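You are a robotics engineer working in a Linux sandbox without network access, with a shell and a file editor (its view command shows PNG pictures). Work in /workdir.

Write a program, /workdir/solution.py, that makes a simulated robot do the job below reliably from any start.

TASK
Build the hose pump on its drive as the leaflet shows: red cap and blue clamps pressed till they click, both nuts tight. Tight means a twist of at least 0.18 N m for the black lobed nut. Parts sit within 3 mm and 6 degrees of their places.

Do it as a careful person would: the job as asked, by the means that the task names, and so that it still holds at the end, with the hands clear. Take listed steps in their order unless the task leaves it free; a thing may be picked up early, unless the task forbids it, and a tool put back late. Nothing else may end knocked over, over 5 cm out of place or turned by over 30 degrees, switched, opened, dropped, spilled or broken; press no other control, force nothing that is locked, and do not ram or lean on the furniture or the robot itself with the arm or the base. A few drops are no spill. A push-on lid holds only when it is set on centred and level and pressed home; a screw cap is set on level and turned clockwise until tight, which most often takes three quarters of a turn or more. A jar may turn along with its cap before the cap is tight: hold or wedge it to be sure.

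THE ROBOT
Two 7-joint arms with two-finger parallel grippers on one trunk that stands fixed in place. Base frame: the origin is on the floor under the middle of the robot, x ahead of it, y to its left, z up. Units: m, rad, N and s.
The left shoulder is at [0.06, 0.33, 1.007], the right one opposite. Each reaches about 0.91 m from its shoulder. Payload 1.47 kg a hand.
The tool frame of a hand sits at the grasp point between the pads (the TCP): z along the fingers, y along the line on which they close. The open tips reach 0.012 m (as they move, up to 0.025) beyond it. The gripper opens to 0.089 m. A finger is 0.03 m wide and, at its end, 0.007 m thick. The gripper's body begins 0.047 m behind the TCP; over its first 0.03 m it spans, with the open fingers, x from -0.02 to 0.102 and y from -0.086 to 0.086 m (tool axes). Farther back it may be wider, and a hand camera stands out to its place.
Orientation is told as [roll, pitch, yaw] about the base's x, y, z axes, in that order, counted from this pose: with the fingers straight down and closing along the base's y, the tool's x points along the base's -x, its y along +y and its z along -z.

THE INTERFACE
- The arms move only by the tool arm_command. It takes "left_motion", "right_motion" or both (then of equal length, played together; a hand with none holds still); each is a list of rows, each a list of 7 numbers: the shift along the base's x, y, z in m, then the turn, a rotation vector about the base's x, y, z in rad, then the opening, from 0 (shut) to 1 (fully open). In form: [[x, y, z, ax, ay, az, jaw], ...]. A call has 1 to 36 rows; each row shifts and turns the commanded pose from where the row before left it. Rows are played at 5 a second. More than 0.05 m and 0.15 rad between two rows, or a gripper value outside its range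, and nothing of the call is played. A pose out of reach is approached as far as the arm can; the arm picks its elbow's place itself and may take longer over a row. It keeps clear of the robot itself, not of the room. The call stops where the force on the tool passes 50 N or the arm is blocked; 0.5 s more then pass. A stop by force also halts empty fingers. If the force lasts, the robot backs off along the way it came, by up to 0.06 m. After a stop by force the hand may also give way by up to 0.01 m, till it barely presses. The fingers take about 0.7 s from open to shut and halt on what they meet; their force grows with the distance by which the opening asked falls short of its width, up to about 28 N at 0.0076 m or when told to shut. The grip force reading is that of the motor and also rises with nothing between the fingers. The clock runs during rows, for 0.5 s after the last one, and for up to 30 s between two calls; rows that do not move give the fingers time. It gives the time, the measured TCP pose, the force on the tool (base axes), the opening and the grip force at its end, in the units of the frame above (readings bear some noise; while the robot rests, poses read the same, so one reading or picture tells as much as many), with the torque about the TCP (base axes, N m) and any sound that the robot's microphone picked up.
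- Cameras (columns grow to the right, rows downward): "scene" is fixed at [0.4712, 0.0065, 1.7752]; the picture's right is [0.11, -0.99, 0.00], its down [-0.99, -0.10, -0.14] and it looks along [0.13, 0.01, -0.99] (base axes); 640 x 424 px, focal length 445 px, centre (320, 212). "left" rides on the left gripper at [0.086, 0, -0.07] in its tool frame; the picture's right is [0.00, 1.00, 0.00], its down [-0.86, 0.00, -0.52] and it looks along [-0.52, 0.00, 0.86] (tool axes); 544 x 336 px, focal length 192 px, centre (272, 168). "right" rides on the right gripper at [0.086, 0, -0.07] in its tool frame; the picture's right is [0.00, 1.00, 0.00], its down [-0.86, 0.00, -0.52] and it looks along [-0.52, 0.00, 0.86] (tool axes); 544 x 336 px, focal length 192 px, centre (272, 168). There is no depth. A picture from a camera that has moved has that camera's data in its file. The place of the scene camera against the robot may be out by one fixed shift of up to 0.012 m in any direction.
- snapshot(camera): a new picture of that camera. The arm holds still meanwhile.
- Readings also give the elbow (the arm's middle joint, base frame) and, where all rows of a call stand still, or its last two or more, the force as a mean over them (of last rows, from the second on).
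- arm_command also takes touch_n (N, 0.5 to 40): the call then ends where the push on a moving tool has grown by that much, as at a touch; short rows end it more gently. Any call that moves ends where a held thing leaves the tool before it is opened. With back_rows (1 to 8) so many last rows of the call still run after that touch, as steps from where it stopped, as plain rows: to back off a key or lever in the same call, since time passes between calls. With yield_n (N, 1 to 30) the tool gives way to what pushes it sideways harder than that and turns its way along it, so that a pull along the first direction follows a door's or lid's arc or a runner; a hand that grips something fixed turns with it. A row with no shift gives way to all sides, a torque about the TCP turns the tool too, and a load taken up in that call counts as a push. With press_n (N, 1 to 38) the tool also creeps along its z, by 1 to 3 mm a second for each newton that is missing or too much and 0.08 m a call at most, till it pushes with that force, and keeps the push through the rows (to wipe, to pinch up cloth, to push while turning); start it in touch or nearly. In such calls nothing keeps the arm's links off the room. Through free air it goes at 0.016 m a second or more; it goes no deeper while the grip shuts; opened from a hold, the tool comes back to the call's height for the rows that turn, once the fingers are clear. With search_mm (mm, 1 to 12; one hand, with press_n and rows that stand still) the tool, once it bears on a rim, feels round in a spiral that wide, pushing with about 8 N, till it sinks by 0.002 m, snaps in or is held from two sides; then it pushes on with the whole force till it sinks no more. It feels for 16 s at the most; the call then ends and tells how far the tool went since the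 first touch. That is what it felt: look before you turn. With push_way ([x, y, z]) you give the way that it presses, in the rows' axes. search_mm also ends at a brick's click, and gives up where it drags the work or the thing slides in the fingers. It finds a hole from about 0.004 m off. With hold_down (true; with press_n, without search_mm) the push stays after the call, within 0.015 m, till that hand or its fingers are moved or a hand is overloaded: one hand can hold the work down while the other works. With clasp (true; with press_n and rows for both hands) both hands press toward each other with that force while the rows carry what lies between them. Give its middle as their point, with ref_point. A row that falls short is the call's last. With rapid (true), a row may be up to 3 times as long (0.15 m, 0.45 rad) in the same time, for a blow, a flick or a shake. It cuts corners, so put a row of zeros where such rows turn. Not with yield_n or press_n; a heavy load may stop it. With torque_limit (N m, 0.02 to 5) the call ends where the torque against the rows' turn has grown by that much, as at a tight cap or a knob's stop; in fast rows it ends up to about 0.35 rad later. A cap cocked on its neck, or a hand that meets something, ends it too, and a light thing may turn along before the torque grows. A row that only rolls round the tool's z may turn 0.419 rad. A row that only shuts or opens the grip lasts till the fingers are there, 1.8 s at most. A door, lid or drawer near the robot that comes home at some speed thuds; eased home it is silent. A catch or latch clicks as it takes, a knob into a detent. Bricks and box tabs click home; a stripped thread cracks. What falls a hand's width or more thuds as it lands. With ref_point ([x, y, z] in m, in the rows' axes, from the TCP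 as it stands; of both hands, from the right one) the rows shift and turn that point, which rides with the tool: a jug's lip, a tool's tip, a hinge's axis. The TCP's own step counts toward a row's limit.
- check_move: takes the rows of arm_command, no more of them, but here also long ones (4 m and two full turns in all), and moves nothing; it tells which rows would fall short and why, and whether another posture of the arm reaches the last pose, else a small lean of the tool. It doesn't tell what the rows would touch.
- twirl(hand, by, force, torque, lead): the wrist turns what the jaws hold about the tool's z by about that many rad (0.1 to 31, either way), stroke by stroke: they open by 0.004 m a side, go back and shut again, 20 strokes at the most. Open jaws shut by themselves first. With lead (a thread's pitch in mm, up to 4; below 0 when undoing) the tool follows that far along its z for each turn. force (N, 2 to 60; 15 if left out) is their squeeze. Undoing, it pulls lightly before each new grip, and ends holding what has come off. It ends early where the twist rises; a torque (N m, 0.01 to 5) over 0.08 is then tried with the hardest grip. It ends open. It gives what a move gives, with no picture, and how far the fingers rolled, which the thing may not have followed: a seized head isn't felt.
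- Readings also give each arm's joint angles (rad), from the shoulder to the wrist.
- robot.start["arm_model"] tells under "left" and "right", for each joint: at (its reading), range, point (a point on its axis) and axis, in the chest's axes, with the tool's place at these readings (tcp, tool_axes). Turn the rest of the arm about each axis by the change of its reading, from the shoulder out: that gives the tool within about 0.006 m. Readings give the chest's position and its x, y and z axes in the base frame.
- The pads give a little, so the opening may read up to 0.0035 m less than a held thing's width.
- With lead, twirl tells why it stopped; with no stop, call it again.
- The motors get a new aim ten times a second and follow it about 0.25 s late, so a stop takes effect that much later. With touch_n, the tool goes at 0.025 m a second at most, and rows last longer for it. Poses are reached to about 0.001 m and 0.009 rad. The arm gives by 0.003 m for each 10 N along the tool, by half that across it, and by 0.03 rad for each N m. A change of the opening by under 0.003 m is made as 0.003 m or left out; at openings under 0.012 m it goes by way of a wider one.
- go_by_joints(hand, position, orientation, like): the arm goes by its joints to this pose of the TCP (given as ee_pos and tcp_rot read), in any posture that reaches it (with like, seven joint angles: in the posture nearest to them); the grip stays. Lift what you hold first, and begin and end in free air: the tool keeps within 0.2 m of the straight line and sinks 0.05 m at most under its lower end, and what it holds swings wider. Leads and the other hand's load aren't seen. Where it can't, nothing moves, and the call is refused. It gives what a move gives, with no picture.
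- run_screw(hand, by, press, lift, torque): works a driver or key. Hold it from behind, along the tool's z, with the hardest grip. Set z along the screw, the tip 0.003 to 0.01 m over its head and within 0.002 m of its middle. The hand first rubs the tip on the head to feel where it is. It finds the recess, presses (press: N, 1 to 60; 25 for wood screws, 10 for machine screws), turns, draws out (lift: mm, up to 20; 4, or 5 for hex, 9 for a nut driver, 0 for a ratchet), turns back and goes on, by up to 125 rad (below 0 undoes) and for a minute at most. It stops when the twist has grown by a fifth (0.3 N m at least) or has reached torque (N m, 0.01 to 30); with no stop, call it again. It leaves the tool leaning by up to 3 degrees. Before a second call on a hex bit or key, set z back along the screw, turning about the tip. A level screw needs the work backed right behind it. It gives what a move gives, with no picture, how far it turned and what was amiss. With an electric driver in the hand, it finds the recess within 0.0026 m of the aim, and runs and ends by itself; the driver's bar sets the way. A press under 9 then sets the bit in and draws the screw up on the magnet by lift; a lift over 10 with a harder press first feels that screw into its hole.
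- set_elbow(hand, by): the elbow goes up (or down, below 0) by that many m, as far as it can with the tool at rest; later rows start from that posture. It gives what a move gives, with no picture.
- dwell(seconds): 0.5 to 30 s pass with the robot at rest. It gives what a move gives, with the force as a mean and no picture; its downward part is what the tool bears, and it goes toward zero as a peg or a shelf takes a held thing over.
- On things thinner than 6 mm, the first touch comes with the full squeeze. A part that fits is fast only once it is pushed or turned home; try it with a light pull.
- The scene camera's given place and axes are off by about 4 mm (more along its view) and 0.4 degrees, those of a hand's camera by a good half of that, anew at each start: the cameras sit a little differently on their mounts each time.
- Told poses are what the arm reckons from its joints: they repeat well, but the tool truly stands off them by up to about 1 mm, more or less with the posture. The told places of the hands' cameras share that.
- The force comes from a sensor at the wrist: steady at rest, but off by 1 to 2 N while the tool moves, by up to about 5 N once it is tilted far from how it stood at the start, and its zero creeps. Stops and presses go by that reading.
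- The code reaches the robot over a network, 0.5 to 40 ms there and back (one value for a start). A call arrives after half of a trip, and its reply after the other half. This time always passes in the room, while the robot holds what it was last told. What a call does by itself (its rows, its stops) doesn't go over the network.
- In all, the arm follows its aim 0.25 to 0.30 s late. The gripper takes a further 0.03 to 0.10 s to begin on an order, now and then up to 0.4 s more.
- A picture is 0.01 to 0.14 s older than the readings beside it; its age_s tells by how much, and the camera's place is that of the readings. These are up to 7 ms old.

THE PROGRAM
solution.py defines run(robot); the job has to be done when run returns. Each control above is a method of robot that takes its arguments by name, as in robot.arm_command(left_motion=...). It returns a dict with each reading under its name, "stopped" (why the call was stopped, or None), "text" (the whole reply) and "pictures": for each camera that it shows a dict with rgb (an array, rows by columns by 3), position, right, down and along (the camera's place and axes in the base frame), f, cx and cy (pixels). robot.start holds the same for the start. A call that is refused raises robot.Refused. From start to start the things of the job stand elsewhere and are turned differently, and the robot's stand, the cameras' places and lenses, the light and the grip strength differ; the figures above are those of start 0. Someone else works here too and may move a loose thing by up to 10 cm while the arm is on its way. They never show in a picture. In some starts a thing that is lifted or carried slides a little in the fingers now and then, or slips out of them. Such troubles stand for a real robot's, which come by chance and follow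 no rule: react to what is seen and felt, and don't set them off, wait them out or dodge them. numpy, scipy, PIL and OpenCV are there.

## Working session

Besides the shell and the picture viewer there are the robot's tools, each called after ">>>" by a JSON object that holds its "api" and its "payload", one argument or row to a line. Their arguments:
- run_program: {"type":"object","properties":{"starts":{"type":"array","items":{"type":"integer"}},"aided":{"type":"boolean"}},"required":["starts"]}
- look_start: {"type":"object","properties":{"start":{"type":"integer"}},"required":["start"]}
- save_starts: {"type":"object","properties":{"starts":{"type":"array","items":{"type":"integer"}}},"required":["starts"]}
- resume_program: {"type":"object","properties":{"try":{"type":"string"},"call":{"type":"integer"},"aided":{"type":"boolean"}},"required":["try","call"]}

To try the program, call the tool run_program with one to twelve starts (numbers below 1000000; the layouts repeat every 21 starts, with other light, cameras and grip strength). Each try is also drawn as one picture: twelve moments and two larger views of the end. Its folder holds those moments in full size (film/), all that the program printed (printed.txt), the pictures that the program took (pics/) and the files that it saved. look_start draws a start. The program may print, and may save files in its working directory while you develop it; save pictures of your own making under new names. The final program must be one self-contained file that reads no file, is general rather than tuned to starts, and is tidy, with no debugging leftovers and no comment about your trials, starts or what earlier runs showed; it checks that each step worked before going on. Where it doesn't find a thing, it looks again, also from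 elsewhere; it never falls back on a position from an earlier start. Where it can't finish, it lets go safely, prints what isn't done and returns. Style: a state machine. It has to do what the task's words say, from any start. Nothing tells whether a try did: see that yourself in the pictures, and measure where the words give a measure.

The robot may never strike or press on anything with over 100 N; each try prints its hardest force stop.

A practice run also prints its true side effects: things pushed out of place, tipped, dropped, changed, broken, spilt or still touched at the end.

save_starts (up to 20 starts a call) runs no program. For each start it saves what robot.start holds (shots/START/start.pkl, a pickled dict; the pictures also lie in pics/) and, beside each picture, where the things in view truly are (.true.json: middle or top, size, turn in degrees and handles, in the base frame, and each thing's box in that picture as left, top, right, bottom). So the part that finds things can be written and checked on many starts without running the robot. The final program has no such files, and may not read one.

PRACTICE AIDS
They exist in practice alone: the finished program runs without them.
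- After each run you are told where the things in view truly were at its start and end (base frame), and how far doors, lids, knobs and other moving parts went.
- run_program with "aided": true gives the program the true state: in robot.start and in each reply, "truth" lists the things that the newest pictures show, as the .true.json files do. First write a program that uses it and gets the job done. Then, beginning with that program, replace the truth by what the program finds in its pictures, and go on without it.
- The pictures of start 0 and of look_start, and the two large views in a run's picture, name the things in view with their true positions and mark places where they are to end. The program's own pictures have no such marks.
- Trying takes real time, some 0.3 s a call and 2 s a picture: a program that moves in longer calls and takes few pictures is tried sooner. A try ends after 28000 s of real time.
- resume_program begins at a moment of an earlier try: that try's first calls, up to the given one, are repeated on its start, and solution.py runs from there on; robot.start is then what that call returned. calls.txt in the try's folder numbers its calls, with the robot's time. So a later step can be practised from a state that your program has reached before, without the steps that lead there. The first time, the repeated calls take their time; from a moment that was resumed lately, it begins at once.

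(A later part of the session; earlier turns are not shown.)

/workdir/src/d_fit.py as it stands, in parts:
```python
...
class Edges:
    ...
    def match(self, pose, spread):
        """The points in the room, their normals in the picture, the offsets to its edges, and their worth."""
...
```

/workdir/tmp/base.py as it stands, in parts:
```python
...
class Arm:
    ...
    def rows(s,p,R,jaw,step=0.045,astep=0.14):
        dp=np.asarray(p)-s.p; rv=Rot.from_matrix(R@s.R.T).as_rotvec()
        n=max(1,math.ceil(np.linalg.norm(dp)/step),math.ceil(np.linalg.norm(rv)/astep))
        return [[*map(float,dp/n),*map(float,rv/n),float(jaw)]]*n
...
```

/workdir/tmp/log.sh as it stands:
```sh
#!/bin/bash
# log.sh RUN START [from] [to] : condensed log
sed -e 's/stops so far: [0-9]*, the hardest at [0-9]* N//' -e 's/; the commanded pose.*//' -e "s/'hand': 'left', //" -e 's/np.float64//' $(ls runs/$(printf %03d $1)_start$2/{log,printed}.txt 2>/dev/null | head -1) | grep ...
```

>>> {"api": "run_program", "payload": {
  "starts": [201,202,203,204,205,206,207,208,209,210,211,212],
  "aided": true
}}

```text
start 201: the program ran to its end; ended at 1383 s after 655 calls; force stops 0; side effects: none; picture: runs/047_start201/film.png
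truly, at the start (base frame, m): pump drive middle [0.726, 0.131, 0.796], turned 152.0 degrees; cream pump track middle [0.654, 0.464, 0.758], turned -72.0 degrees; black pump rotor middle [0.496, 0.391, 0.756], turned -39.0 degrees; orange roller middle [0.613, 0.262, 0.75], turned -179.0 degrees; orange roller middle [0.545, 0.268, 0.75], turned -21.0 degrees; orange roller middle [0.677, 0.275, 0.75], turned 98.0 degrees; orange roller middle [0.496, 0.283, 0.75], turned 66.0 degrees; silver rotor plate middle [0.497, 0.513, 0.749], turned 86.0 degrees; clear pump cover middle [0.801, -0.121, 0.754], turned -47.0 degrees; blue tube clamp middle [0.538, 0.153, 0.746], turned -50.0 degrees; black lobed nut middle [0.469, 0.133, 0.748], turned 103.0 degrees; blue tube clamp middle [0.589, 0.103, 0.746], turned 1.0 degrees; black lobed nut middle [0.598, -0.27, 0.748], turned 137.0 degrees; red rotor cap middle [0.475, -0.037, 0.747], turned 154.0 degrees
truly, at the end (base frame, m): pump drive middle [0.651, 0.129, 0.796], turned 153.0 degrees; cream pump track middle [0.646, 0.12, 0.816], turned 153.0 degrees; clear pump cover middle [0.646, 0.12, 0.848], turned 153.0 degrees; blue tube clamp middle [0.648, 0.189, 0.815], turned 153.0 degrees; black lobed nut middle [0.469, 0.133, 0.748], turned 103.0 degrees; black lobed nut middle [0.598, -0.27, 0.748], turned 137.0 degrees; pump leaflet middle [0.96, 0.297, 0.873], turned -90.0 degrees
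Setback: the fingers missed the clamp. / Setback: let go rotor 11. / Setback: let go plate 0. / Setback: let go track 37. / Setback: let go cover 0.
calls 655 sim 1382.6 real 1423

start 202: the program ran to its end; ended at 316 s after 168 calls; force stops 0; side effects: none; picture: runs/047_start202/film.png
truly, at the start (base frame, m): pump drive middle [0.834, 0.061, 0.796], turned -9.0 degrees; cream pump track middle [0.766, 0.33, 0.758], turned -27.0 degrees; black pump rotor middle [0.597, 0.293, 0.756], turned 53.0 degrees; orange roller middle [0.741, 0.172, 0.75], turned -93.0 degrees; orange roller middle [0.672, 0.12, 0.75], turned 110.0 degrees; orange roller middle [0.645, -0.207, 0.75], turned -162.0 degrees; orange roller middle [0.735, -0.343, 0.75], turned 114.0 degrees; silver rotor plate middle [0.664, 0.478, 0.749], turned 93.0 degrees; clear pump cover middle [0.84, -0.147, 0.754], turned -142.0 degrees; blue tube clamp middle [0.671, -0.029, 0.746], turned -66.0 degrees; black lobed nut middle [0.672, -0.327, 0.748], turned 151.0 degrees; blue tube clamp middle [0.605, 0.147, 0.746], turned -171.0 degrees; black lobed nut middle [0.729, -0.27, 0.748], turned 175.0 degrees; red rotor cap middle [0.654, -0.08, 0.747], turned 129.0 degrees
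truly, at the end (base frame, m): pump drive middle [0.643, 0.121, 0.796], turned -6.0 degrees; cream pump track middle [0.766, 0.33, 0.758], turned -27.0 degrees; black pump rotor middle [0.61, 0.244, 0.756], turned 61.0 degrees; orange roller middle [0.581, 0.409, 0.75], turned -65.0 degrees; orange roller middle [0.681, 0.22, 0.75], turned 110.0 degrees; orange roller middle [0.645, -0.207, 0.75], turned -162.0 degrees; orange roller middle [0.735, -0.343, 0.75], turned 114.0 degrees; silver rotor plate middle [0.664, 0.478, 0.749], turned 93.0 degrees; clear pump cover middle [0.84, -0.147, 0.754], turned -142.0 degrees; blue tube clamp middle [0.671, -0.029, 0.746], turned -66.0 degrees; black lobed nut middle [0.672, -0.327, 0.748], turned 151.0 degrees; blue tube clamp middle [0.59, 0.581, 0.746], turned -150.0 degrees; black lobed nut middle [0.729, -0.27, 0.748], turned 175.0 degrees; red rotor cap middle [0.654, -0.08, 0.747], turned 129.0 degrees
Setback: let go rotor 0.
calls 168 sim 316.2 real 301

start 203: the program ran to its end; ended at 1080 s after 520 calls; force stops 0; side effects: none; picture: runs/047_start203/film.png
truly, at the start (base frame, m): pump drive middle [0.682, 0.3, 0.796], turned 113.0 degrees; cream pump track middle [0.89, 0.378, 0.758], turned 106.0 degrees; black pump rotor middle [0.75, 0.456, 0.756], turned -176.0 degrees; orange roller middle [0.641, -0.08, 0.75], turned -11.0 degrees; orange roller middle [0.668, 0.104, 0.75], turned -163.0 degrees; orange roller middle [0.554, 0.296, 0.75], turned -124.0 degrees; orange roller middle [0.732, -0.111, 0.75], turned 49.0 degrees; silver rotor plate middle [0.646, 0.481, 0.749], turned 92.0 degrees; clear pump cover middle [0.827, -0.022, 0.754], turned 174.0 degrees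; blue tube clamp middle [0.674, 0.05, 0.746], turned -25.0 degrees; black lobed nut middle [0.674, -0.013, 0.748], turned 142.0 degrees; blue tube clamp middle [0.625, -0.131, 0.746], turned 69.0 degrees; black lobed nut middle [0.557, 0.182, 0.748], turned -2.0 degrees; red rotor cap middle [0.603, 0.172, 0.747], turned -84.0 degrees
truly, at the end (base frame, m): pump drive middle [0.682, 0.3, 0.796], turned 113.0 degrees; cream pump track middle [0.671, 0.296, 0.816], turned 113.0 degrees; clear pump cover middle [0.672, 0.296, 0.848], turned 113.0 degrees; blue tube clamp middle [0.717, 0.349, 0.815], turned 113.0 degrees; black lobed nut middle [0.674, -0.013, 0.748], turned 142.0 degrees; blue tube clamp middle [0.741, 0.293, 0.815], turned 113.0 degrees; black lobed nut middle [0.557, 0.182, 0.748], turned -2.0 degrees; pump leaflet middle [1.084, 0.248, 0.873], turned -87.0 degrees
Setback: let go rotor 0. / Setback: let go plate 46. / Setback: let go track 0. / Setback: let go cover 0.
calls 520 sim 1079.6 real 1232

start 204: the program ran to its end; ended at 230 s after 97 calls; force stops 0; side effects: none; picture: runs/047_start204/film.png
truly, at the start (base frame, m): pump drive middle [0.701, 0.22, 0.796], turned -90.0 degrees; cream pump track middle [0.785, 0.445, 0.758], turned 4.0 degrees; black pump rotor middle [0.562, 0.332, 0.756], turned -1.0 degrees; orange roller middle [0.812, 0.225, 0.75], turned 175.0 degrees; orange roller middle [0.631, -0.191, 0.75], turned -156.0 degrees; orange roller middle [0.532, -0.095, 0.75], turned 2.0 degrees; orange roller middle [0.564, 0.218, 0.75], turned -23.0 degrees; silver rotor plate middle [0.635, 0.51, 0.749], turned 75.0 degrees; clear pump cover middle [0.776, -0.009, 0.754], turned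 151.0 degrees; blue tube clamp middle [0.557, 0.061, 0.746], turned 152.0 degrees; black lobed nut middle [0.526, -0.044, 0.748], turned -176.0 degrees; blue tube clamp middle [0.585, -0.07, 0.746], turned 142.0 degrees; black lobed nut middle [0.7, 0.105, 0.748], turned 43.0 degrees; red rotor cap middle [0.527, 0.176, 0.747], turned -87.0 degrees
truly, at the end (base frame, m): pump drive middle [0.701, 0.22, 0.796], turned -90.0 degrees; cream pump track middle [0.785, 0.445, 0.758], turned 4.0 degrees; black pump rotor middle [0.584, 0.246, 0.768], turned -164.0 degrees; orange roller middle [0.641, 0.01, 0.75], turned 60.0 degrees; orange roller middle [0.631, -0.191, 0.75], turned -156.0 degrees; orange roller middle [0.532, -0.095, 0.75], turned 2.0 degrees; orange roller middle [0.564, 0.218, 0.75], turned -23.0 degrees; silver rotor plate middle [0.635, 0.51, 0.749], turned 75.0 degrees; clear pump cover middle [0.776, -0.009, 0.754], turned 151.0 degrees; blue tube clamp middle [0.557, 0.061, 0.746], turned 152.0 degrees; black lobed nut middle [0.526, -0.044, 0.748], turned -176.0 degrees; blue tube clamp middle [0.585, -0.07, 0.746], turned 142.0 degrees; black lobed nut middle [0.7, 0.105, 0.748], turned 43.0 degrees; red rotor cap middle [0.527, 0.176, 0.747], turned -87.0 degrees
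Setback: the part slipped out of the fingers. / Setback: let go rotor 25. / Setback: no way is found to fetch the rotor.
calls 97 sim 229.9 real 332

start 205: the program ran to its end; ended at 1287 s after 613 calls; force stops 0; side effects: none; picture: runs/047_start205/film.png
truly, at the start (base frame, m): pump drive middle [0.714, 0.028, 0.796], turned -5.0 degrees; cream pump track middle [0.701, 0.22, 0.758], turned 157.0 degrees; black pump rotor middle [0.477, 0.265, 0.756], turned -120.0 degrees; orange roller middle [0.577, 0.191, 0.75], turned 120.0 degrees; orange roller middle [0.57, 0.128, 0.75], turned -10.0 degrees; orange roller middle [0.541, 0.011, 0.75], turned 52.0 degrees; orange roller middle [0.591, -0.346, 0.75], turned 89.0 degrees; silver rotor plate middle [0.534, 0.42, 0.749], turned -135.0 degrees; clear pump cover middle [0.79, -0.129, 0.754], turned 161.0 degrees; blue tube clamp middle [0.637, -0.244, 0.746], turned -88.0 degrees; black lobed nut middle [0.485, 0.073, 0.748], turned 51.0 degrees; blue tube clamp middle [0.673, -0.349, 0.746], turned 62.0 degrees; black lobed nut middle [0.727, -0.246, 0.748], turned -68.0 degrees; red rotor cap middle [0.491, -0.305, 0.747], turned -27.0 degrees
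truly, at the end (base frame, m): pump drive middle [0.617, 0.041, 0.796], turned -2.0 degrees; cream pump track middle [0.618, 0.052, 0.816], turned -2.0 degrees; black pump rotor middle [0.617, 0.045, 0.816], turned 177.0 degrees; orange roller middle [0.636, 0.023, 0.815], turned 73.0 degrees; silver rotor plate middle [0.617, 0.045, 0.834], turned -93.0 degrees; clear pump cover middle [0.618, 0.052, 0.848], turned -3.0 degrees; blue tube clamp middle [0.645, -0.012, 0.815], turned 178.0 degrees; black lobed nut middle [0.485, 0.073, 0.748], turned 51.0 degrees; blue tube clamp middle [0.585, -0.01, 0.815], turned -3.0 degrees; black lobed nut middle [0.727, -0.246, 0.748], turned -68.0 degrees; pump leaflet middle [0.973, 0.222, 0.873], turned -99.0 degrees
Setback: let go rotor 21. / Setback: let go plate 0. / Setback: let go track 37. / Setback: let go cover 0.
calls 613 sim 1287.2 real 1340

start 206: the program ran to its end; ended at 629 s after 303 calls; force stops 0; side effects: none; picture: runs/047_start206/film.png
truly, at the start (base frame, m): pump drive middle [0.687, 0.193, 0.796], turned 165.0 degrees; cream pump track middle [0.781, 0.417, 0.758], turned -127.0 degrees; black pump rotor middle [0.49, 0.236, 0.756], turned -151.0 degrees; orange roller middle [0.637, 0.008, 0.75], turned 143.0 degrees; orange roller middle [0.561, 0.153, 0.75], turned 95.0 degrees; orange roller middle [0.453, -0.085, 0.75], turned 66.0 degrees; orange roller middle [0.489, -0.217, 0.75], turned 12.0 degrees; silver rotor plate middle [0.588, 0.464, 0.749], turned 120.0 degrees; clear pump cover middle [0.775, -0.181, 0.754], turned 94.0 degrees; blue tube clamp middle [0.655, -0.087, 0.746], turned 84.0 degrees; black lobed nut middle [0.461, 0.073, 0.748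], turned 178.0 degrees; blue tube clamp middle [0.614, 0.069, 0.746], turned -34.0 degrees; black lobed nut middle [0.582, -0.176, 0.748], turned -111.0 degrees; red rotor cap middle [0.806, 0.073, 0.747], turned 78.0 degrees
truly, at the end (base frame, m): pump drive middle [0.666, 0.224, 0.796], turned 163.0 degrees; cream pump track middle [0.781, 0.417, 0.758], turned -127.0 degrees; black pump rotor middle [0.665, 0.22, 0.816], turned -103.0 degrees; orange roller middle [0.681, 0.195, 0.815], turned 123.0 degrees; orange roller middle [0.65, 0.244, 0.815], turned 147.0 degrees; orange roller middle [0.641, 0.205, 0.815], turned 121.0 degrees; orange roller middle [0.69, 0.235, 0.815], turned 115.0 degrees; silver rotor plate middle [0.655, 0.421, 0.748], turned 175.0 degrees; clear pump cover middle [0.775, -0.181, 0.754], turned 94.0 degrees; blue tube clamp middle [0.655, -0.087, 0.746], turned 84.0 degrees; black lobed nut middle [0.461, 0.073, 0.748], turned 178.0 degrees; blue tube clamp middle [0.614, 0.069, 0.746], turned -34.0 degrees; black lobed nut middle [0.582, -0.176, 0.748], turned -111.0 degrees; red rotor cap middle [0.806, 0.073, 0.747], turned 78.0 degrees; pump leaflet middle [0.966, 0.093, 0.873], turned -96.0 degrees
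Setback: let go rotor 0. / Setback: let go plate 180. / Setback: the fingers missed the plate. / Setback: the fingers missed the plate. / Setback: the fingers missed the plate. / Setback: the fingers missed the plate. / Setback: the fingers missed the plate.
calls 303 sim 629.3 real 695

start 207: the program ran to its end; ended at 1256 s after 602 calls; force stops 0; side effects: none; picture: runs/047_start207/film.png
truly, at the start (base frame, m): pump drive middle [0.663, 0.098, 0.796], turned 176.0 degrees; cream pump track middle [0.74, 0.381, 0.758], turned 145.0 degrees; black pump rotor middle [0.566, 0.235, 0.756], turned -122.0 degrees; orange roller middle [0.699, -0.227, 0.75], turned 158.0 degrees; orange roller middle [0.618, -0.035, 0.75], turned 113.0 degrees; orange roller middle [0.583, -0.119, 0.75], turned -138.0 degrees; orange roller middle [0.577, -0.196, 0.75], turned 135.0 degrees; silver rotor plate middle [0.572, 0.392, 0.749], turned 39.0 degrees; clear pump cover middle [0.802, -0.084, 0.754], turned -75.0 degrees; blue tube clamp middle [0.526, 0.022, 0.746], turned 107.0 degrees; black lobed nut middle [0.529, -0.094, 0.748], turned -151.0 degrees; blue tube clamp middle [0.636, -0.156, 0.746], turned 104.0 degrees; black lobed nut middle [0.669, -0.339, 0.748], turned -29.0 degrees; red rotor cap middle [0.818, 0.079, 0.747], turned -19.0 degrees
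truly, at the end (base frame, m): pump drive middle [0.635, 0.119, 0.796], turned 175.0 degrees; cream pump track middle [0.634, 0.108, 0.816], turned 175.0 degrees; clear pump cover middle [0.634, 0.107, 0.848], turned 176.0 degrees; blue tube clamp middle [0.609, 0.173, 0.815], turned 175.0 degrees; black lobed nut middle [0.529, -0.094, 0.748], turned -151.0 degrees; blue tube clamp middle [0.669, 0.168, 0.815], turned 175.0 degrees; black lobed nut middle [0.669, -0.339, 0.748], turned -29.0 degrees; pump leaflet middle [1.026, 0.227, 0.873], turned -82.0 degrees
Setback: let go rotor 0. / Setback: let go plate 0. / Setback: let go track 58. / Setback: let go cover 0.
calls 602 sim 1256.4 real 1321

start 208: the program ran to its end; ended at 1178 s after 587 calls; force stops 0; side effects: none; picture: runs/047_start208/film.png
truly, at the start (base frame, m): pump drive middle [0.72, 0.187, 0.796], turned 9.0 degrees; cream pump track middle [0.747, 0.374, 0.758], turned -133.0 degrees; black pump rotor middle [0.499, 0.162, 0.756], turned -139.0 degrees; orange roller middle [0.572, 0.272, 0.75], turned 18.0 degrees; orange roller middle [0.659, -0.232, 0.75], turned -80.0 degrees; orange roller middle [0.489, -0.059, 0.75], turned 27.0 degrees; orange roller middle [0.46, 0.062, 0.75], turned 71.0 degrees; silver rotor plate middle [0.598, 0.431, 0.749], turned 86.0 degrees; clear pump cover middle [0.713, -0.066, 0.754], turned -97.0 degrees; blue tube clamp middle [0.524, 0.027, 0.746], turned 123.0 degrees; black lobed nut middle [0.584, -0.192, 0.748], turned 156.0 degrees; blue tube clamp middle [0.557, -0.029, 0.746], turned 115.0 degrees; black lobed nut middle [0.657, 0.069, 0.748], turned -133.0 degrees; red rotor cap middle [0.795, 0.003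, 0.747], turned 118.0 degrees
truly, at the end (base frame, m): pump drive middle [0.657, 0.195, 0.796], turned 10.0 degrees; cream pump track middle [0.656, 0.206, 0.816], turned -170.0 degrees; orange roller middle [0.682, 0.184, 0.815], turned 50.0 degrees; silver rotor plate middle [0.657, 0.199, 0.834], turned -74.0 degrees; clear pump cover middle [0.656, 0.206, 0.848], turned 10.0 degrees; blue tube clamp middle [0.696, 0.149, 0.815], turned -170.0 degrees; black lobed nut middle [0.584, -0.192, 0.748], turned 156.0 degrees; blue tube clamp middle [0.637, 0.139, 0.815], turned -170.0 degrees; black lobed nut middle [0.657, 0.069, 0.748], turned -133.0 degrees; pump leaflet middle [0.991, 0.135, 0.873], turned -90.0 degrees
Setback: let go rotor 56. / Setback: let go plate 0. / Setback: let go track 180. / Setback: let go cover 0.
calls 587 sim 1178.3 real 1285

start 209: the program ran to its end; ended at 1161 s after 554 calls; force stops 0; side effects: none; picture: runs/047_start209/film.png
truly, at the start (base frame, m): pump drive middle [0.693, 0.065, 0.796], turned -21.0 degrees; cream pump track middle [0.713, 0.287, 0.758], turned 132.0 degrees; black pump rotor middle [0.525, 0.317, 0.756], turned 114.0 degrees; orange roller middle [0.465, -0.151, 0.75], turned 142.0 degrees; orange roller middle [0.526, 0.18, 0.75], turned 42.0 degrees; orange roller middle [0.494, -0.059, 0.75], turned -114.0 degrees; orange roller middle [0.569, -0.102, 0.75], turned -26.0 degrees; silver rotor plate middle [0.7, 0.486, 0.749], turned -13.0 degrees; clear pump cover middle [0.647, -0.196, 0.754], turned 164.0 degrees; blue tube clamp middle [0.638, -0.086, 0.746], turned -39.0 degrees; black lobed nut middle [0.557, 0.001, 0.748], turned -16.0 degrees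; blue tube clamp middle [0.469, -0.201, 0.746], turned 96.0 degrees; black lobed nut middle [0.473, -0.289, 0.748], turned 122.0 degrees; red rotor cap middle [0.582, -0.375, 0.747], turned 84.0 degrees
truly, at the end (base frame, m): pump drive middle [0.63, 0.089, 0.796], turned -20.0 degrees; cream pump track middle [0.635, 0.1, 0.816], turned 160.0 degrees; black pump rotor middle [0.632, 0.093, 0.816], turned 69.0 degrees; orange roller middle [0.605, 0.081, 0.815], turned -98.0 degrees; orange roller middle [0.644, 0.067, 0.815], turned -61.0 degrees; silver rotor plate middle [0.632, 0.093, 0.834], turned -22.0 degrees; clear pump cover middle [0.635, 0.1, 0.848], turned -20.0 degrees; blue tube clamp middle [0.641, 0.03, 0.815], turned 160.0 degrees; black lobed nut middle [0.543, -0.018, 0.748], turned 30.0 degrees; blue tube clamp middle [0.584, 0.051, 0.815], turned 160.0 degrees; black lobed nut middle [0.473, -0.289, 0.748], turned 122.0 degrees; pump leaflet middle [0.952, 0.101, 0.873], turned -83.0 degrees
Setback: let go rotor 0. / Setback: let go plate 0. / Setback: let go track 180. / Setback: let go cover 0.
calls 554 sim 1160.6 real 1294

start 210: the program ran to its end; ended at 729 s after 354 calls; force stops 0; side effects: none; picture: runs/047_start210/film.png
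truly, at the start (base frame, m): pump drive middle [0.697, 0.117, 0.796], turned -92.0 degrees; cream pump track middle [0.718, 0.319, 0.758], turned 80.0 degrees; black pump rotor middle [0.557, 0.184, 0.756], turned -24.0 degrees; orange roller middle [0.712, -0.026, 0.75], turned -21.0 degrees; orange roller middle [0.575, -0.103, 0.75], turned 171.0 degrees; orange roller middle [0.553, -0.339, 0.75], turned 89.0 degrees; orange roller middle [0.539, -0.017, 0.75], turned 14.0 degrees; silver rotor plate middle [0.566, 0.321, 0.749], turned -64.0 degrees; clear pump cover middle [0.822, -0.11, 0.754], turned 78.0 degrees; blue tube clamp middle [0.696, -0.239, 0.746], turned 123.0 degrees; black lobed nut middle [0.546, -0.198, 0.748], turned -66.0 degrees; blue tube clamp middle [0.564, 0.041, 0.746], turned 18.0 degrees; black lobed nut middle [0.569, 0.102, 0.748], turned 102.0 degrees; red rotor cap middle [0.621, -0.004, 0.747], turned -52.0 degrees
truly, at the end (base frame, m): pump drive middle [0.675, 0.129, 0.796], turned -92.0 degrees; cream pump track middle [0.718, 0.319, 0.758], turned 80.0 degrees; black pump rotor middle [0.679, 0.129, 0.816], turned -91.0 degrees; orange roller middle [0.7, 0.108, 0.815], turned -26.0 degrees; silver rotor plate middle [0.679, 0.129, 0.834], turned 178.0 degrees; clear pump cover middle [0.822, -0.11, 0.754], turned 78.0 degrees; blue tube clamp middle [0.696, -0.239, 0.746], turned 123.0 degrees; black lobed nut middle [0.546, -0.198, 0.748], turned -66.0 degrees; blue tube clamp middle [0.564, 0.041, 0.746], turned 18.0 degrees; black lobed nut middle [0.569, 0.102, 0.748], turned 102.0 degrees; red rotor cap middle [0.621, -0.004, 0.747], turned -52.0 degrees; pump leaflet middle [1.001, 0.025, 0.873], turned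 -90.0 degrees
Setback: let go rotor 0. / Setback: let go plate 15. / Setback: the fingers missed the plate.
calls 354 sim 729.3 real 764

start 211: the program ran to its end; ended at 782 s after 366 calls; force stops 0; side effects: none; picture: runs/047_start211/film.png
truly, at the start (base frame, m): pump drive middle [0.658, 0.078, 0.796], turned -175.0 degrees; cream pump track middle [0.776, 0.299, 0.758], turned -89.0 degrees; black pump rotor middle [0.67, 0.261, 0.756], turned -1.0 degrees; orange roller middle [0.669, -0.055, 0.75], turned -55.0 degrees; orange roller middle [0.581, -0.311, 0.75], turned -151.0 degrees; orange roller middle [0.775, -0.199, 0.75], turned -82.0 degrees; orange roller middle [0.775, 0.068, 0.75], turned -148.0 degrees; silver rotor plate middle [0.759, 0.451, 0.749], turned -142.0 degrees; clear pump cover middle [0.847, -0.084, 0.754], turned -166.0 degrees; blue tube clamp middle [0.741, -0.315, 0.746], turned 127.0 degrees; black lobed nut middle [0.574, -0.238, 0.748], turned -21.0 degrees; blue tube clamp middle [0.726, -0.178, 0.746], turned 146.0 degrees; black lobed nut middle [0.668, -0.154, 0.748], turned 169.0 degrees; red rotor cap middle [0.737, -0.252, 0.747], turned 132.0 degrees
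truly, at the end (base frame, m): 
Setback: let go rotor 0. / Setback: let go plate 174. / Setback: the fingers missed the plate. / Setback: the fingers missed the plate. / Setback: the fingers missed the plate. / Setback: the fingers missed the plate. / Setback: the fingers missed the plate.
calls 366 sim 781.6 real 780

start 212: the program ran to its end; ended at 1074 s after 524 calls; force stops 0; side effects: none; picture: runs/047_start212/film.png
truly, at the start (base frame, m): pump drive middle [0.697, 0.123, 0.796], turned 91.0 degrees; cream pump track middle [0.695, 0.363, 0.758], turned -179.0 degrees; black pump rotor middle [0.568, 0.487, 0.756], turned 13.0 degrees; orange roller middle [0.557, -0.056, 0.75], turned 61.0 degrees; orange roller middle [0.529, 0.156, 0.75], turned 150.0 degrees; orange roller middle [0.544, 0.091, 0.75], turned -93.0 degrees; orange roller middle [0.618, -0.03, 0.75], turned -164.0 degrees; silver rotor plate middle [0.534, 0.378, 0.749], turned 119.0 degrees; clear pump cover middle [0.868, -0.131, 0.754], turned -50.0 degrees; blue tube clamp middle [0.456, 0.066, 0.746], turned 22.0 degrees; black lobed nut middle [0.6, -0.203, 0.748], turned 59.0 degrees; blue tube clamp middle [0.5, -0.132, 0.746], turned -45.0 degrees; black lobed nut middle [0.478, -0.226, 0.748], turned 135.0 degrees; red rotor cap middle [0.585, 0.067, 0.747], turned 49.0 degrees
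truly, at the end (base frame, m): pump drive middle [0.65, 0.177, 0.796], turned 89.0 degrees; cream pump track middle [0.639, 0.178, 0.816], turned -91.0 degrees; black pump rotor middle [0.646, 0.177, 0.816], turned -1.0 degrees; clear pump cover middle [0.639, 0.177, 0.848], turned 89.0 degrees; blue tube clamp middle [0.703, 0.207, 0.815], turned 89.0 degrees; black lobed nut middle [0.6, -0.203, 0.748], turned 59.0 degrees; blue tube clamp middle [0.702, 0.147, 0.815], turned 89.0 degrees; black lobed nut middle [0.478, -0.226, 0.748], turned 135.0 degrees; pump leaflet middle [0.967, 0.287, 0.873], turned -95.0 degrees
Setback: let go rotor 62. / Setback: let go plate 0. / Setback: let go track 180. / Setback: let go cover 0.
calls 524 sim 1074.2 real 1187
```

```bash
cd /workdir && cp tmp/final_043.py solution.py && for s in 201 202 203 204 205 206 207 208 209 210 211 212; do echo "== $s"; grep -E "fell|askew|Setback|Error|Traceback|Not done" runs/047_start$s/log.txt | cut -c1-170; tail -2 runs/047_start$s/log.txt | cut -c1-170; done
```

```text
== 201
Setback: the fingers missed the clamp.
      fell rotor 79 [(array([ 44., -31.,  81.]), 11)]
Setback: let go rotor 11.
      askew rotor TAKEN [623. 175. 821.] lean 11 merit 1.22 15s TRUE[-0.7 -3.3  0.8] tilt 11
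      fell plate 52 [(array([ 168., -150.,    9.]), 0)]
Setback: let go plate 0.
      askew plate TAKEN [566. 336. 749.] lean 0 merit 1.40 15s TRUE[ 0.6  0.2 -0.4] tilt 0
      fell track 80 [(array([-102.,  -41.,   44.]), 37)]
Setback: let go track 37.
      askew track TAKEN [758. 118. 784.] lean 37 merit 0.95 63s TRUE[ 4.8 -3.4 -6.6] tilt 37
      fell cover 99 [(array([-10.,  -0., 108.]), 0)]
Setback: let go cover 0.
      askew cover TAKEN [657. 123. 849.] lean 0 merit 1.02 35s TRUE[ 9.3 -4.2 -1.2] tilt 0
      seated True [[0.37 0.38 1.46] [0.53 0.01 0.16]] 0.63 height 0.4 TRUE[-3.1 -8.2  0. ] tilt 0
#164 call 654 t=1378 leave 
== 202
      fell rotor 49 [(array([-47., 115.,  16.]), 0)]
Setback: let go rotor 0.
Setback: let go rotor 0.
#55 call 168 t=316 recover 
== 203
      fell rotor 37 [(array([ 111., -125.,   16.]), 0)]
Setback: let go rotor 0.
      askew rotor TAKEN [749. 450. 756.] lean 0 merit 1.23 50s TRUE[-0.3 -0.1  0.1] tilt 0
      fell plate 81 [(array([38., -7., 90.]), 46)]
Setback: let go plate 46.
      askew plate TAKEN [669. 336. 831.] lean 45 merit 1.05 17s TRUE[-1.6  4.1  3.6] tilt 46
      fell track 47 [(array([153., -85.,  18.]), 0)]
Setback: let go track 0.
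      askew track TAKEN [695. 473. 758.] lean 0 merit 1.36 73s TRUE[-10.2  -5.9  -0.2] tilt 0
      fell cover 37 [(array([-180.,   66.,   15.]), 0)]
Setback: let go cover 0.
      askew cover TAKEN [689. 107. 756.] lean 1 merit 1.06 48s TRUE[ 4.7 -9.3 -0.6] tilt 0
      seated True [[0.72 0.37 1.66] [ 0.21 -0.4   0.11]] 0.60 height 0.3 TRUE[-6.9 -2.6  0. ] tilt 0
#141 call 519 t=1075 leave 
== 204
Setback: the part slipped out of the fingers.
      fell rotor 56 [(array([-65., -85.,  73.]), 25)]
Setback: let go rotor 25.
      askew rotor NONE [591. 247. 782.] lean 104 merit 0.37 65s TRUE[ -7.4  -4.7 -16.9] tilt 115
Setback: no way is found to fetch the rotor.
Setback: no way is found to fetch the rotor.
#30 call 97 t=230 recover 
== 205
      fell rotor 45 [(array([-109.,  157.,   28.]), 21)]
Setback: let go rotor 21.
      askew rotor TAKEN [513. 205. 767.] lean 21 merit 1.20 32s TRUE[2.8 3.  2.4] tilt 21
      fell plate 99 [(array([ 1., -0., 94.]), 0)]
Setback: let go plate 0.
      askew plate TAKEN [618.  45. 835.] lean 1 merit 1.12 24s TRUE[ 0.2 -0.2 -1. ] tilt 0
      fell track 62 [(array([76., 18., 81.]), 37)]
Setback: let go track 37.
      askew track TAKEN [694.  61. 822.] lean 37 merit 0.95 82s TRUE[-1.4 -0.3 -0.7] tilt 37
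      fell cover 47 [(array([ -52., -147.,   15.]), 0)]
Setback: let go cover 0.
      askew cover TAKEN [ 559. -100.  755.] lean 0 merit 1.09 35s TRUE[12.  -9.   0.5] tilt 0
      seated True [[ 0.82 -0.19  1.44] [-0.45 -0.04 -0.13]] 0.67 height 0.2 TRUE[1.1 0.2 0. ] tilt 0
#170 call 612 t=1283 leave 
== 206
      fell rotor 51 [(array([124.,  25.,  16.]), 0)]
Setback: let go rotor 0.
      askew rotor TAKEN [538. 231. 756.] lean 0 merit 1.26 64s TRUE[0.4 0.6 0.2] tilt 0
      fell plate 70 [(array([  68., -190.,    8.]), 180)]
Setback: let go plate 180.
      askew plate TAKEN [655. 421. 761.] lean 1 merit 1.12 13s TRUE[ -0.1  -0.2 -13.3] tilt 180
Setback: the fingers missed the plate.
Setback: the fingers missed the plate.
Setback: the fingers missed the plate.
Setback: the fingers missed the plate.
Setback: the fingers missed the plate.
#108 call 303 t=629 search 
#110 call 303 t=629 approach plate (654.8 420.6 753.9 y84.6) left tilt 0 twist 121 -> (610.1 429.9 740.0 y-45.0)
== 207
      fell rotor 88 [(array([ 1., -0., 76.]), 0)]
Setback: let go rotor 0.
      askew rotor TAKEN [634. 115. 816.] lean 0 merit 1.18 68s TRUE[-0.3  0.3  0.2] tilt 0
      fell plate 36 [(array([  66., -219.,    9.]), 0)]
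Setback: let go plate 0.
      askew plate TAKEN [586. 339. 749.] lean 0 merit 1.41 21s TRUE[-0.2 -0.5 -0.2] tilt 0
      fell track 64 [(array([ 32., -90.,  71.]), 58)]
Setback: let go track 58.
      askew track TAKEN [609. 206. 811.] lean 58 merit 1.00 85s TRUE[-7.5 -0.8  1.5] tilt 58
      fell cover 78 [(array([ -8., 150.,  14.]), 0)]
Setback: let go cover 0.
      askew cover TAKEN [631. -35. 756.] lean 0 merit 1.04 34s TRUE[ 2.3 -1.1 -1.5] tilt 0
      seated True [[0.39 0.19 1.14] [-0.2   0.    0.36]] 0.59 height 0.4 TRUE[-0.6 -2.1  0. ] tilt 0
#164 call 601 t=1252 leave 
== 208
      fell rotor 75 [(array([-32.,  -2.,  97.]), 56)]
Setback: let go rotor 56.
      askew rotor TAKEN [625. 192. 838.] lean 57 merit 1.05 54s TRUE[2.1 2.3 4. ] tilt 56
      fell plate 60 [(array([-13., 120.,   9.]), 0)]
Setback: let go plate 0.
      askew plate TAKEN [623. 315. 749.] lean 0 merit 1.45 19s TRUE[ 0.4 -0.1  0.1] tilt 0
      fell track 64 [(array([169.,  22.,  18.]), 180)]
Setback: let go track 180.
      askew track TAKEN [819. 250. 758.] lean 0 merit 1.45 72s TRUE[-9.8  4.1  0.1] tilt 180
      fell cover 46 [(array([ -95., -144.,   15.]), 0)]
Setback: let go cover 0.
      askew cover TAKEN [587.  41. 755.] lean 0 merit 1.15 54s TRUE[1.2 0.2 0.3] tilt 0
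      seated True [[ 0.66 -0.48  1.44] [-0.36 -0.14 -0.02]] 0.69 height 0.1 TRUE[-0.3  3.3  0. ] tilt 0
#163 call 586 t=1174 leave 
== 209
      askew rotor TAKEN [620. 288. 756.] lean 1 merit 1.20 68s TRUE[-0.6  0.7  0.5] tilt 0
      fell rotor 51 [(array([-51., 126.,  16.]), 0)]
Setback: let go rotor 0.
      askew rotor TAKEN [627. 228. 756.] lean 0 merit 1.22 17s TRUE[ 0.3  0.3 -0.1] tilt 0
      fell plate 38 [(array([-54., 299.,   9.]), 0)]
Setback: let go plate 0.
      askew plate TAKEN [684. 391. 749.] lean 0 merit 1.44 15s TRUE[ 0.2  0.8 -0.4] tilt 0
      fell track 86 [(array([ -45., -134.,   18.]), 180)]
Setback: let go track 180.
      askew track TAKEN [543. -18. 758.] lean 0 merit 1.48 84s TRUE[ 8.3  3.3 -0.3] tilt 180
      fell cover 99 [(array([  8.,   0., 108.]), 0)]
Setback: let go cover 0.
      askew cover TAKEN [639.  91. 850.] lean 0 merit 1.02 46s TRUE[ 7.1 -2.7 -1.6] tilt 0
      seated True [[ 0.68 -0.69  1.58] [-0.11 -0.05  0.09]] 0.69 height 0.7 TRUE[3.5 6.8 0. ] tilt 0
#155 call 553 t=1156 leave 
== 210
      fell rotor 62 [(array([-25., -64.,  83.]), 0)]
Setback: let go rotor 0.
      askew rotor TAKEN [618. 157. 823.] lean 0 merit 1.14 68s TRUE[-1.2 -0.6 -0.4] tilt 0
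      fell plate 70 [(array([-65., -43.,  71.]), 15)]
Setback: let go plate 15.
      askew plate TAKEN [639. 196. 812.] lean 15 merit 1.31 15s TRUE[-0.4  0.5  2.5] tilt 15
Setback: the fingers missed the plate.
      refine (621.6 -4.0 740.0 y-145.2) 0.67 TRUE[-0.6 -0.   0.6] tilt 0
#118 call 354 t=729 approach cap (621.6 -4.0 740.0 y-145.2) left tilt 0 twist -39 -> seat
== 211
      fell rotor 92 [(array([-1., -0., 76.]), 0)]
Setback: let go rotor 0.
      askew rotor TAKEN [628.  99. 816.] lean 0 merit 1.21 68s TRUE[ 0.3 -0.   0.2] tilt 0
      fell plate 73 [(array([ -14., -158.,   10.]), 174)]
Setback: let go plate 174.
      askew plate TAKEN [630. 256. 762.] lean 0 merit 1.19 12s TRUE[ -1.1   0.5 -11.6] tilt 174
Setback: the fingers missed the plate.
Setback: the fingers missed the plate.
Setback: the fingers missed the plate.
Setback: the fingers missed the plate.
Setback: the fingers missed the plate.
#124 call 366 t=782 search 
#126 call 366 t=782 approach plate (629.9 256.0 753.1 y121.5) left tilt 0 twist 129 -> (620.1 280.0 740.0 y0.0)
== 212
      fell rotor 81 [(array([48., 23., 98.]), 62)]
Setback: let go rotor 62.
      askew rotor TAKEN [624. 226. 837.] lean 63 merit 1.04 59s TRUE[-1.8 -6.3  4.3] tilt 62
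      fell plate 68 [(array([70., 41., 67.]), 0)]
Setback: let go plate 0.
      askew plate TAKEN [607. 249. 807.] lean 0 merit 1.33 19s TRUE[-0.2 -0.6 -0. ] tilt 0
      fell track 72 [(array([214., 119.,  18.]), 180)]
Setback: let go track 180.
      askew track TAKEN [529. 394. 758.] lean 0 merit 1.39 43s TRUE[ 1.4 -5.6  0.3] tilt 180
      fell cover 69 [(array([-136.,   52.,   14.]), 0)]
Setback: let go cover 0.
      askew cover TAKEN [594.  43. 755.] lean 1 merit 1.13 58s TRUE[-1.  -0.4 -0.8] tilt 0
      seated True [[ 0.06 -0.35  0.83] [-0.17  0.03 -0.07]] 0.72 height -0.4 TRUE[-0.2 -1.3  0. ] tilt 0
#147 call 523 t=1070 leave 
```

```bash
cd /workdir && bash tmp/log.sh 47 210 | tail -75 | cut -c1-190; echo; bash tmp/log.sh 47 202 | grep -E "^#|fell" | cut -c1-130 | grep -E "approach|fell|recover"
```

```text
      noted [-0.31  0.15 -2.64] [ 0.1   0.44 -0.28] elbow short 28 
#67 call 230 t=469 align 
   [233] 477s l dwell {'seconds': 2} p=[645.5 187.7 893.6] F=[ 0.1 -0.1  0.2] Tz=0.02 w=30.0 
      fell plate 70 [(array([-65., -43.,  71.]), 15)]
Setback: let go plate 15.
#68 call 234 t=477 recover 
      truth silver rotor plate [0.639, 0.195, 0.811] 15
#69 call 235 t=478 survey 
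#70 call 238 t=485 measure_drive 
#71 call 242 t=496 retrace 
      askew plate TAKEN [639. 196. 812.] lean 15 merit 1.31 15s TRUE[-0.4  0.5  2.5] tilt 15
#72 call 250 t=510 take_stock 
#73 call 250 t=510 search 
#75 call 250 t=510 approach plate (639.3 193.9 804.0 y61.8) left tilt 20 twist 76 -> (560.0 309.9 740.0 y-60.0)
      refine (638.9 193.9 804.5 y61.9) 0.77 TRUE[0.1 0.6 2. ] tilt 15
#76 call 255 t=534 grasp 
   [257] 538s l 10 {'touch_n': 6} p=[638.2 199.9 839.7] F=[ 0.1 -0.7  0.3] Tz=0.04 w=26.7 
      noted [-0.41 -0.03  0.3 ] [-0.12 -0.51 -0.12] elbow short 18 
#77 call 259 t=539 set_down 
      hold  [ 0.1  -0.05 -0.12] [0.26 0.5  0.48] TRUE[0.7 0.4 1.9] tilt 1
   [263] 550s l 16 {'touch_n': 3} p=[558.1 311.9 778.1] F=[ 0.2 -0.7  0.6] Tz=0.03 w=22.1 TOUCH 12
#79 call 265 t=553 approach plate (559.7 309.3 740.0 y-60.0) left tilt 0 twist -13 -> seat
      refine (560.0 308.6 740.0 y-60.3) 0.83 TRUE[-0.1 -0.6  1. ] tilt 0
#80 call 269 t=562 grasp 
   [271] 567s l 10 {'touch_n': 6} p=[559.5 308.5 771.4] F=[ 0.  -0.7  0.3] Tz=0.03 w=38.0 
      MISSED width 0.0 TRUE[40.9 86.4  1. ] tilt 0
Setback: the fingers missed the plate.
#81 call 274 t=569 recover 
#82 call 275 t=572 survey 
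#83 call 278 t=580 measure_drive 
#84 call 282 t=591 retrace 
#85 call 282 t=591 take_stock 
      observe lost plate(560.0 308.6 740.0 y-60.3) new plate(600.6 398.7 740.0 y27.7)0.82 missing []
#86 call 282 t=591 search 
#88 call 282 t=591 approach plate (600.6 398.7 740.0 y27.7) left tilt 0 twist 20 -> seat
      refine (600.9 395.9 740.0 y27.7) 0.82 TRUE[ 0.  -0.9  1. ] tilt 0
#89 call 286 t=602 grasp 
   [288] 606s l 10 {'touch_n': 6} p=[601.4 395.8 771.1] F=[ 0.3 -0.7  0.5] Tz=0.03 w=37.6 
      noted [-0.77 -0.03 -1.94] [-0.12  0.45 -0.05] elbow short 36 
#90 call 290 t=608 align 
      hold  [ 0.93  0.   -0.67] [-0.04  0.15 -0.3 ] TRUE[-0.6  0.9 -0.1] tilt 0
   [296] 618s l 1 {'touch_n': 6} p=[680.4 129.2 890.1] F=[ 0.2 -0.5 -0.2] Tz=0.02 w=20.8 
      hold  [ 0.25  0.02 -0.24] [ 0.11 -0.01  0.17] TRUE[-1.2  0.9 -0.1] tilt 1
      rotor [[-0.13  0.46  0.  ] [0.  0.  1.8]]
      hold  [ 0.02 -0.02 -0.02] [-0.06 -0.02  0.06] TRUE[-1.5  0.9  0.4] tilt 1
#91 call 301 t=623 insert 
   [302] 627s l 21 {'touch_n': 5} p=[681.5 129.5 856.8] F=[-0.5 -1.4  1.2] Tz=0.03 w=20.8 TOUCH 21
      off seat [[ 1.16 -0.15  0.54] [0.23 0.24 0.05]]
      seated True [[ 0.85 -0.02  2.13] [-0.01 -0.72  0.05]] 0.57 height 0.1 TRUE[-0.7 -0.4  0. ] tilt 0
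#92 call 305 t=630 leave 
#94 call 306 t=635 approach cap (620.5 -4.4 740.0 y1.7) left tilt 0 twist -43 -> seat
      refine (621.6 -3.9 740.0 y57.6) 0.67 TRUE[-0.6 -0.1  0.6] tilt 0
#96 call 310 t=640 approach cap (621.6 -3.9 740.0 y57.6) left tilt 0 twist -47 -> seat
      refine (621.5 -3.9 740.0 y100.5) 0.66 TRUE[-0.5 -0.1  0.6] tilt 0
#98 call 314 t=648 approach cap (621.5 -3.9 740.0 y100.5) left tilt 0 twist -49 -> seat
      refine (621.7 -3.7 740.0 y145.2) 0.68 TRUE[-0.7 -0.3  0.6] tilt 0
#100 call 318 t=656 approach cap (621.7 -3.7 740.0 y145.2) left tilt 0 twist -49 -> seat
      refine (621.8 -3.7 740.0 y-169.3) 0.68 TRUE[-0.8 -0.3  0.6] tilt 0
#102 call 322 t=664 approach cap (621.8 -3.7 740.0 y-169.3) left tilt 0 twist -49 -> seat
      refine (621.8 -3.7 740.0 y-126.0) 0.68 TRUE[-0.8 -0.3  0.6] tilt 0
#104 call 326 t=672 approach cap (621.8 -3.7 740.0 y-126.0) left tilt 0 twist -35 -> seat
      refine (621.4 -3.9 740.0 y-85.3) 0.67 TRUE[-0.4 -0.1  0.6] tilt 0
#106 call 330 t=680 approach cap (621.4 -3.9 740.0 y-85.3) left tilt 0 twist -40 -> seat
      refine (621.4 -3.9 740.0 y-38.7) 0.69 TRUE[-0.4 -0.1  0.6] tilt 0
#108 call 334 t=687 approach cap (621.4 -3.9 740.0 y-38.7) left tilt 0 twist -38 -> seat
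      refine (621.4 -4.0 740.0 y12.3) 0.68 TRUE[-0.4  0.   0.6] tilt 0
#110 call 338 t=695 approach cap (621.4 -4.0 740.0 y12.3) left tilt 0 twist -47 -> seat
      refine (621.5 -3.9 740.0 y60.3) 0.69 TRUE[-0.5 -0.1  0.6] tilt 0
#112 call 342 t=704 approach cap (621.5 -3.9 740.0 y60.3) left tilt 0 twist -44 -> seat
      refine (621.8 -3.9 740.0 y113.8) 0.68 TRUE[-0.8 -0.1  0.6] tilt 0
#114 call 346 t=712 approach cap (621.8 -3.9 740.0 y113.8) left tilt 0 twist -35 -> seat
      refine (621.2 -3.9 740.0 y171.1) 0.68 TRUE[-0.2 -0.1  0.6] tilt 0
#116 call 350 t=721 approach cap (621.2 -3.9 740.0 y171.1) left tilt 0 twist -38 -> seat
      refine (621.6 -4.0 740.0 y-145.2) 0.67 TRUE[-0.6 -0.   0.6] tilt 0
#118 call 354 t=729 approach cap (621.6 -4.0 740.0 y-145.2) left tilt 0 twist -39 -> seat

#6 call 9 t=24 approach clamp (604.9 146.8 740.0 y7.6) left tilt 0 twist 26 -> (590.0 580.0 739.8 y30.0)
#10 call 23 t=60 approach roller (672.4 119.6 740.0 y-3.1) left tilt 0 twist 16 -> (680.0 220.0 740.0 y-0.0)
#14 call 37 t=85 approach drive (835.3 64.5 740.0 y-8.9) left tilt 38 twist 10 -> (625.3 94.5 740.0 y-8.9)
#19 call 53 t=114 approach drive (803.6 72.1 740.0 y-8.4) left tilt 30 twist 11 -> (623.6 92.1 740.0 y-8.4)
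#24 call 69 t=142 approach drive (771.5 80.5 740.0 y-7.7) left tilt 20 twist 12 -> (621.5 90.5 740.0 y-7.7)
#29 call 84 t=168 approach roller (741.5 172.1 740.0 y3.6) left tilt 38 twist -89 -> (580.0 410.0 740.0 y75.0)
#31 call 90 t=179 approach roller (741.8 172.5 740.0 y2.7) left tilt 45 twist -75 -> (580.0 410.0 740.0 y150.0)
#33 call 97 t=192 approach roller (741.6 172.7 740.0 y5.0) left tilt 52 twist -73 -> (580.0 410.0 740.0 y30.0)
#37 call 113 t=222 approach drive (739.5 87.1 740.0 y-7.0) left tilt 10 twist 13 -> (629.5 107.1 740.0 y-7.0)
#42 call 128 t=252 approach drive (707.2 97.3 740.0 y-6.9) left tilt 0 twist 13 -> (637.2 127.3 740.0 y-6.9)
#47 call 142 t=275 approach drive (676.2 114.3 740.0 y-6.8) left tilt 0 twist 12 -> (636.2 124.3 740.0 y-6.8)
#52 call 156 t=298 approach rotor (597.6 293.3 740.0 y52.7) left tilt 0 twist 12 -> seat
      fell rotor 49 [(array([-47., 115.,  16.]), 0)]
#55 call 168 t=316 recover 
```

```bash
cd /workdir && python - <<'E'
import glob,re,collections
c=collections.Counter(); lifts=collections.Counter(); rows=[]
seen=set()
for f in sorted(glob.glob('runs/*/log.txt')):
    last=None; n=0
    for l in open(f):
        m=re.match(r'#\d+ call \d+ t=\d+ approach (\w+)',l)
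        if m: last=m.group(1)
        if re.match(r'#\d+ call \d+ t=\d+ (align|set_down)',l): n+=1; lifts[last]+=1
        if 'Setback: the part slipped' in l: c[last]+=1; rows.append((f.split('/')[1],last,n))
print(c,lifts); print(rows)
E
```

```text
Counter({'cover': 6, 'roller': 5, 'nut': 3, 'plate': 3, 'rotor': 3, 'cap': 1, 'track': 1}) Counter({'roller': 473, 'clamp': 380, 'nut': 246, 'cover': 151, 'cap': 142, 'plate': 140, 'rotor': 126, 'track': 101})
[('021_start103', 'nut', 19), ('022_start117', 'cover', 15), ('022_start117', 'nut', 20), ('027_start201', 'cover', 15), ('027_start203', 'cover', 25), ('027_start203', 'nut', 38), ('033_start210', 'roller', 11), ('033_start210', 'cap', 23), ('034_start213', 'cover', 17), ('034_start217', 'plate', 9), ('034_start220', 'plate', 11), ('034_start220', 'cover', 33), ('041_start230', 'rotor', 1), ('041_start231', 'cover', 24), ('041_start232', 'roller', 1), ('041_start232', 'plate', 10), ('041_start236', 'roller', 8), ('041_start236', 'roller', 10), ('042_start223', 'track', 19), ('046_start248', 'rotor', 2), ('046_start248', 'rotor', 3), ('047_start204', 'roller', 1)]
```

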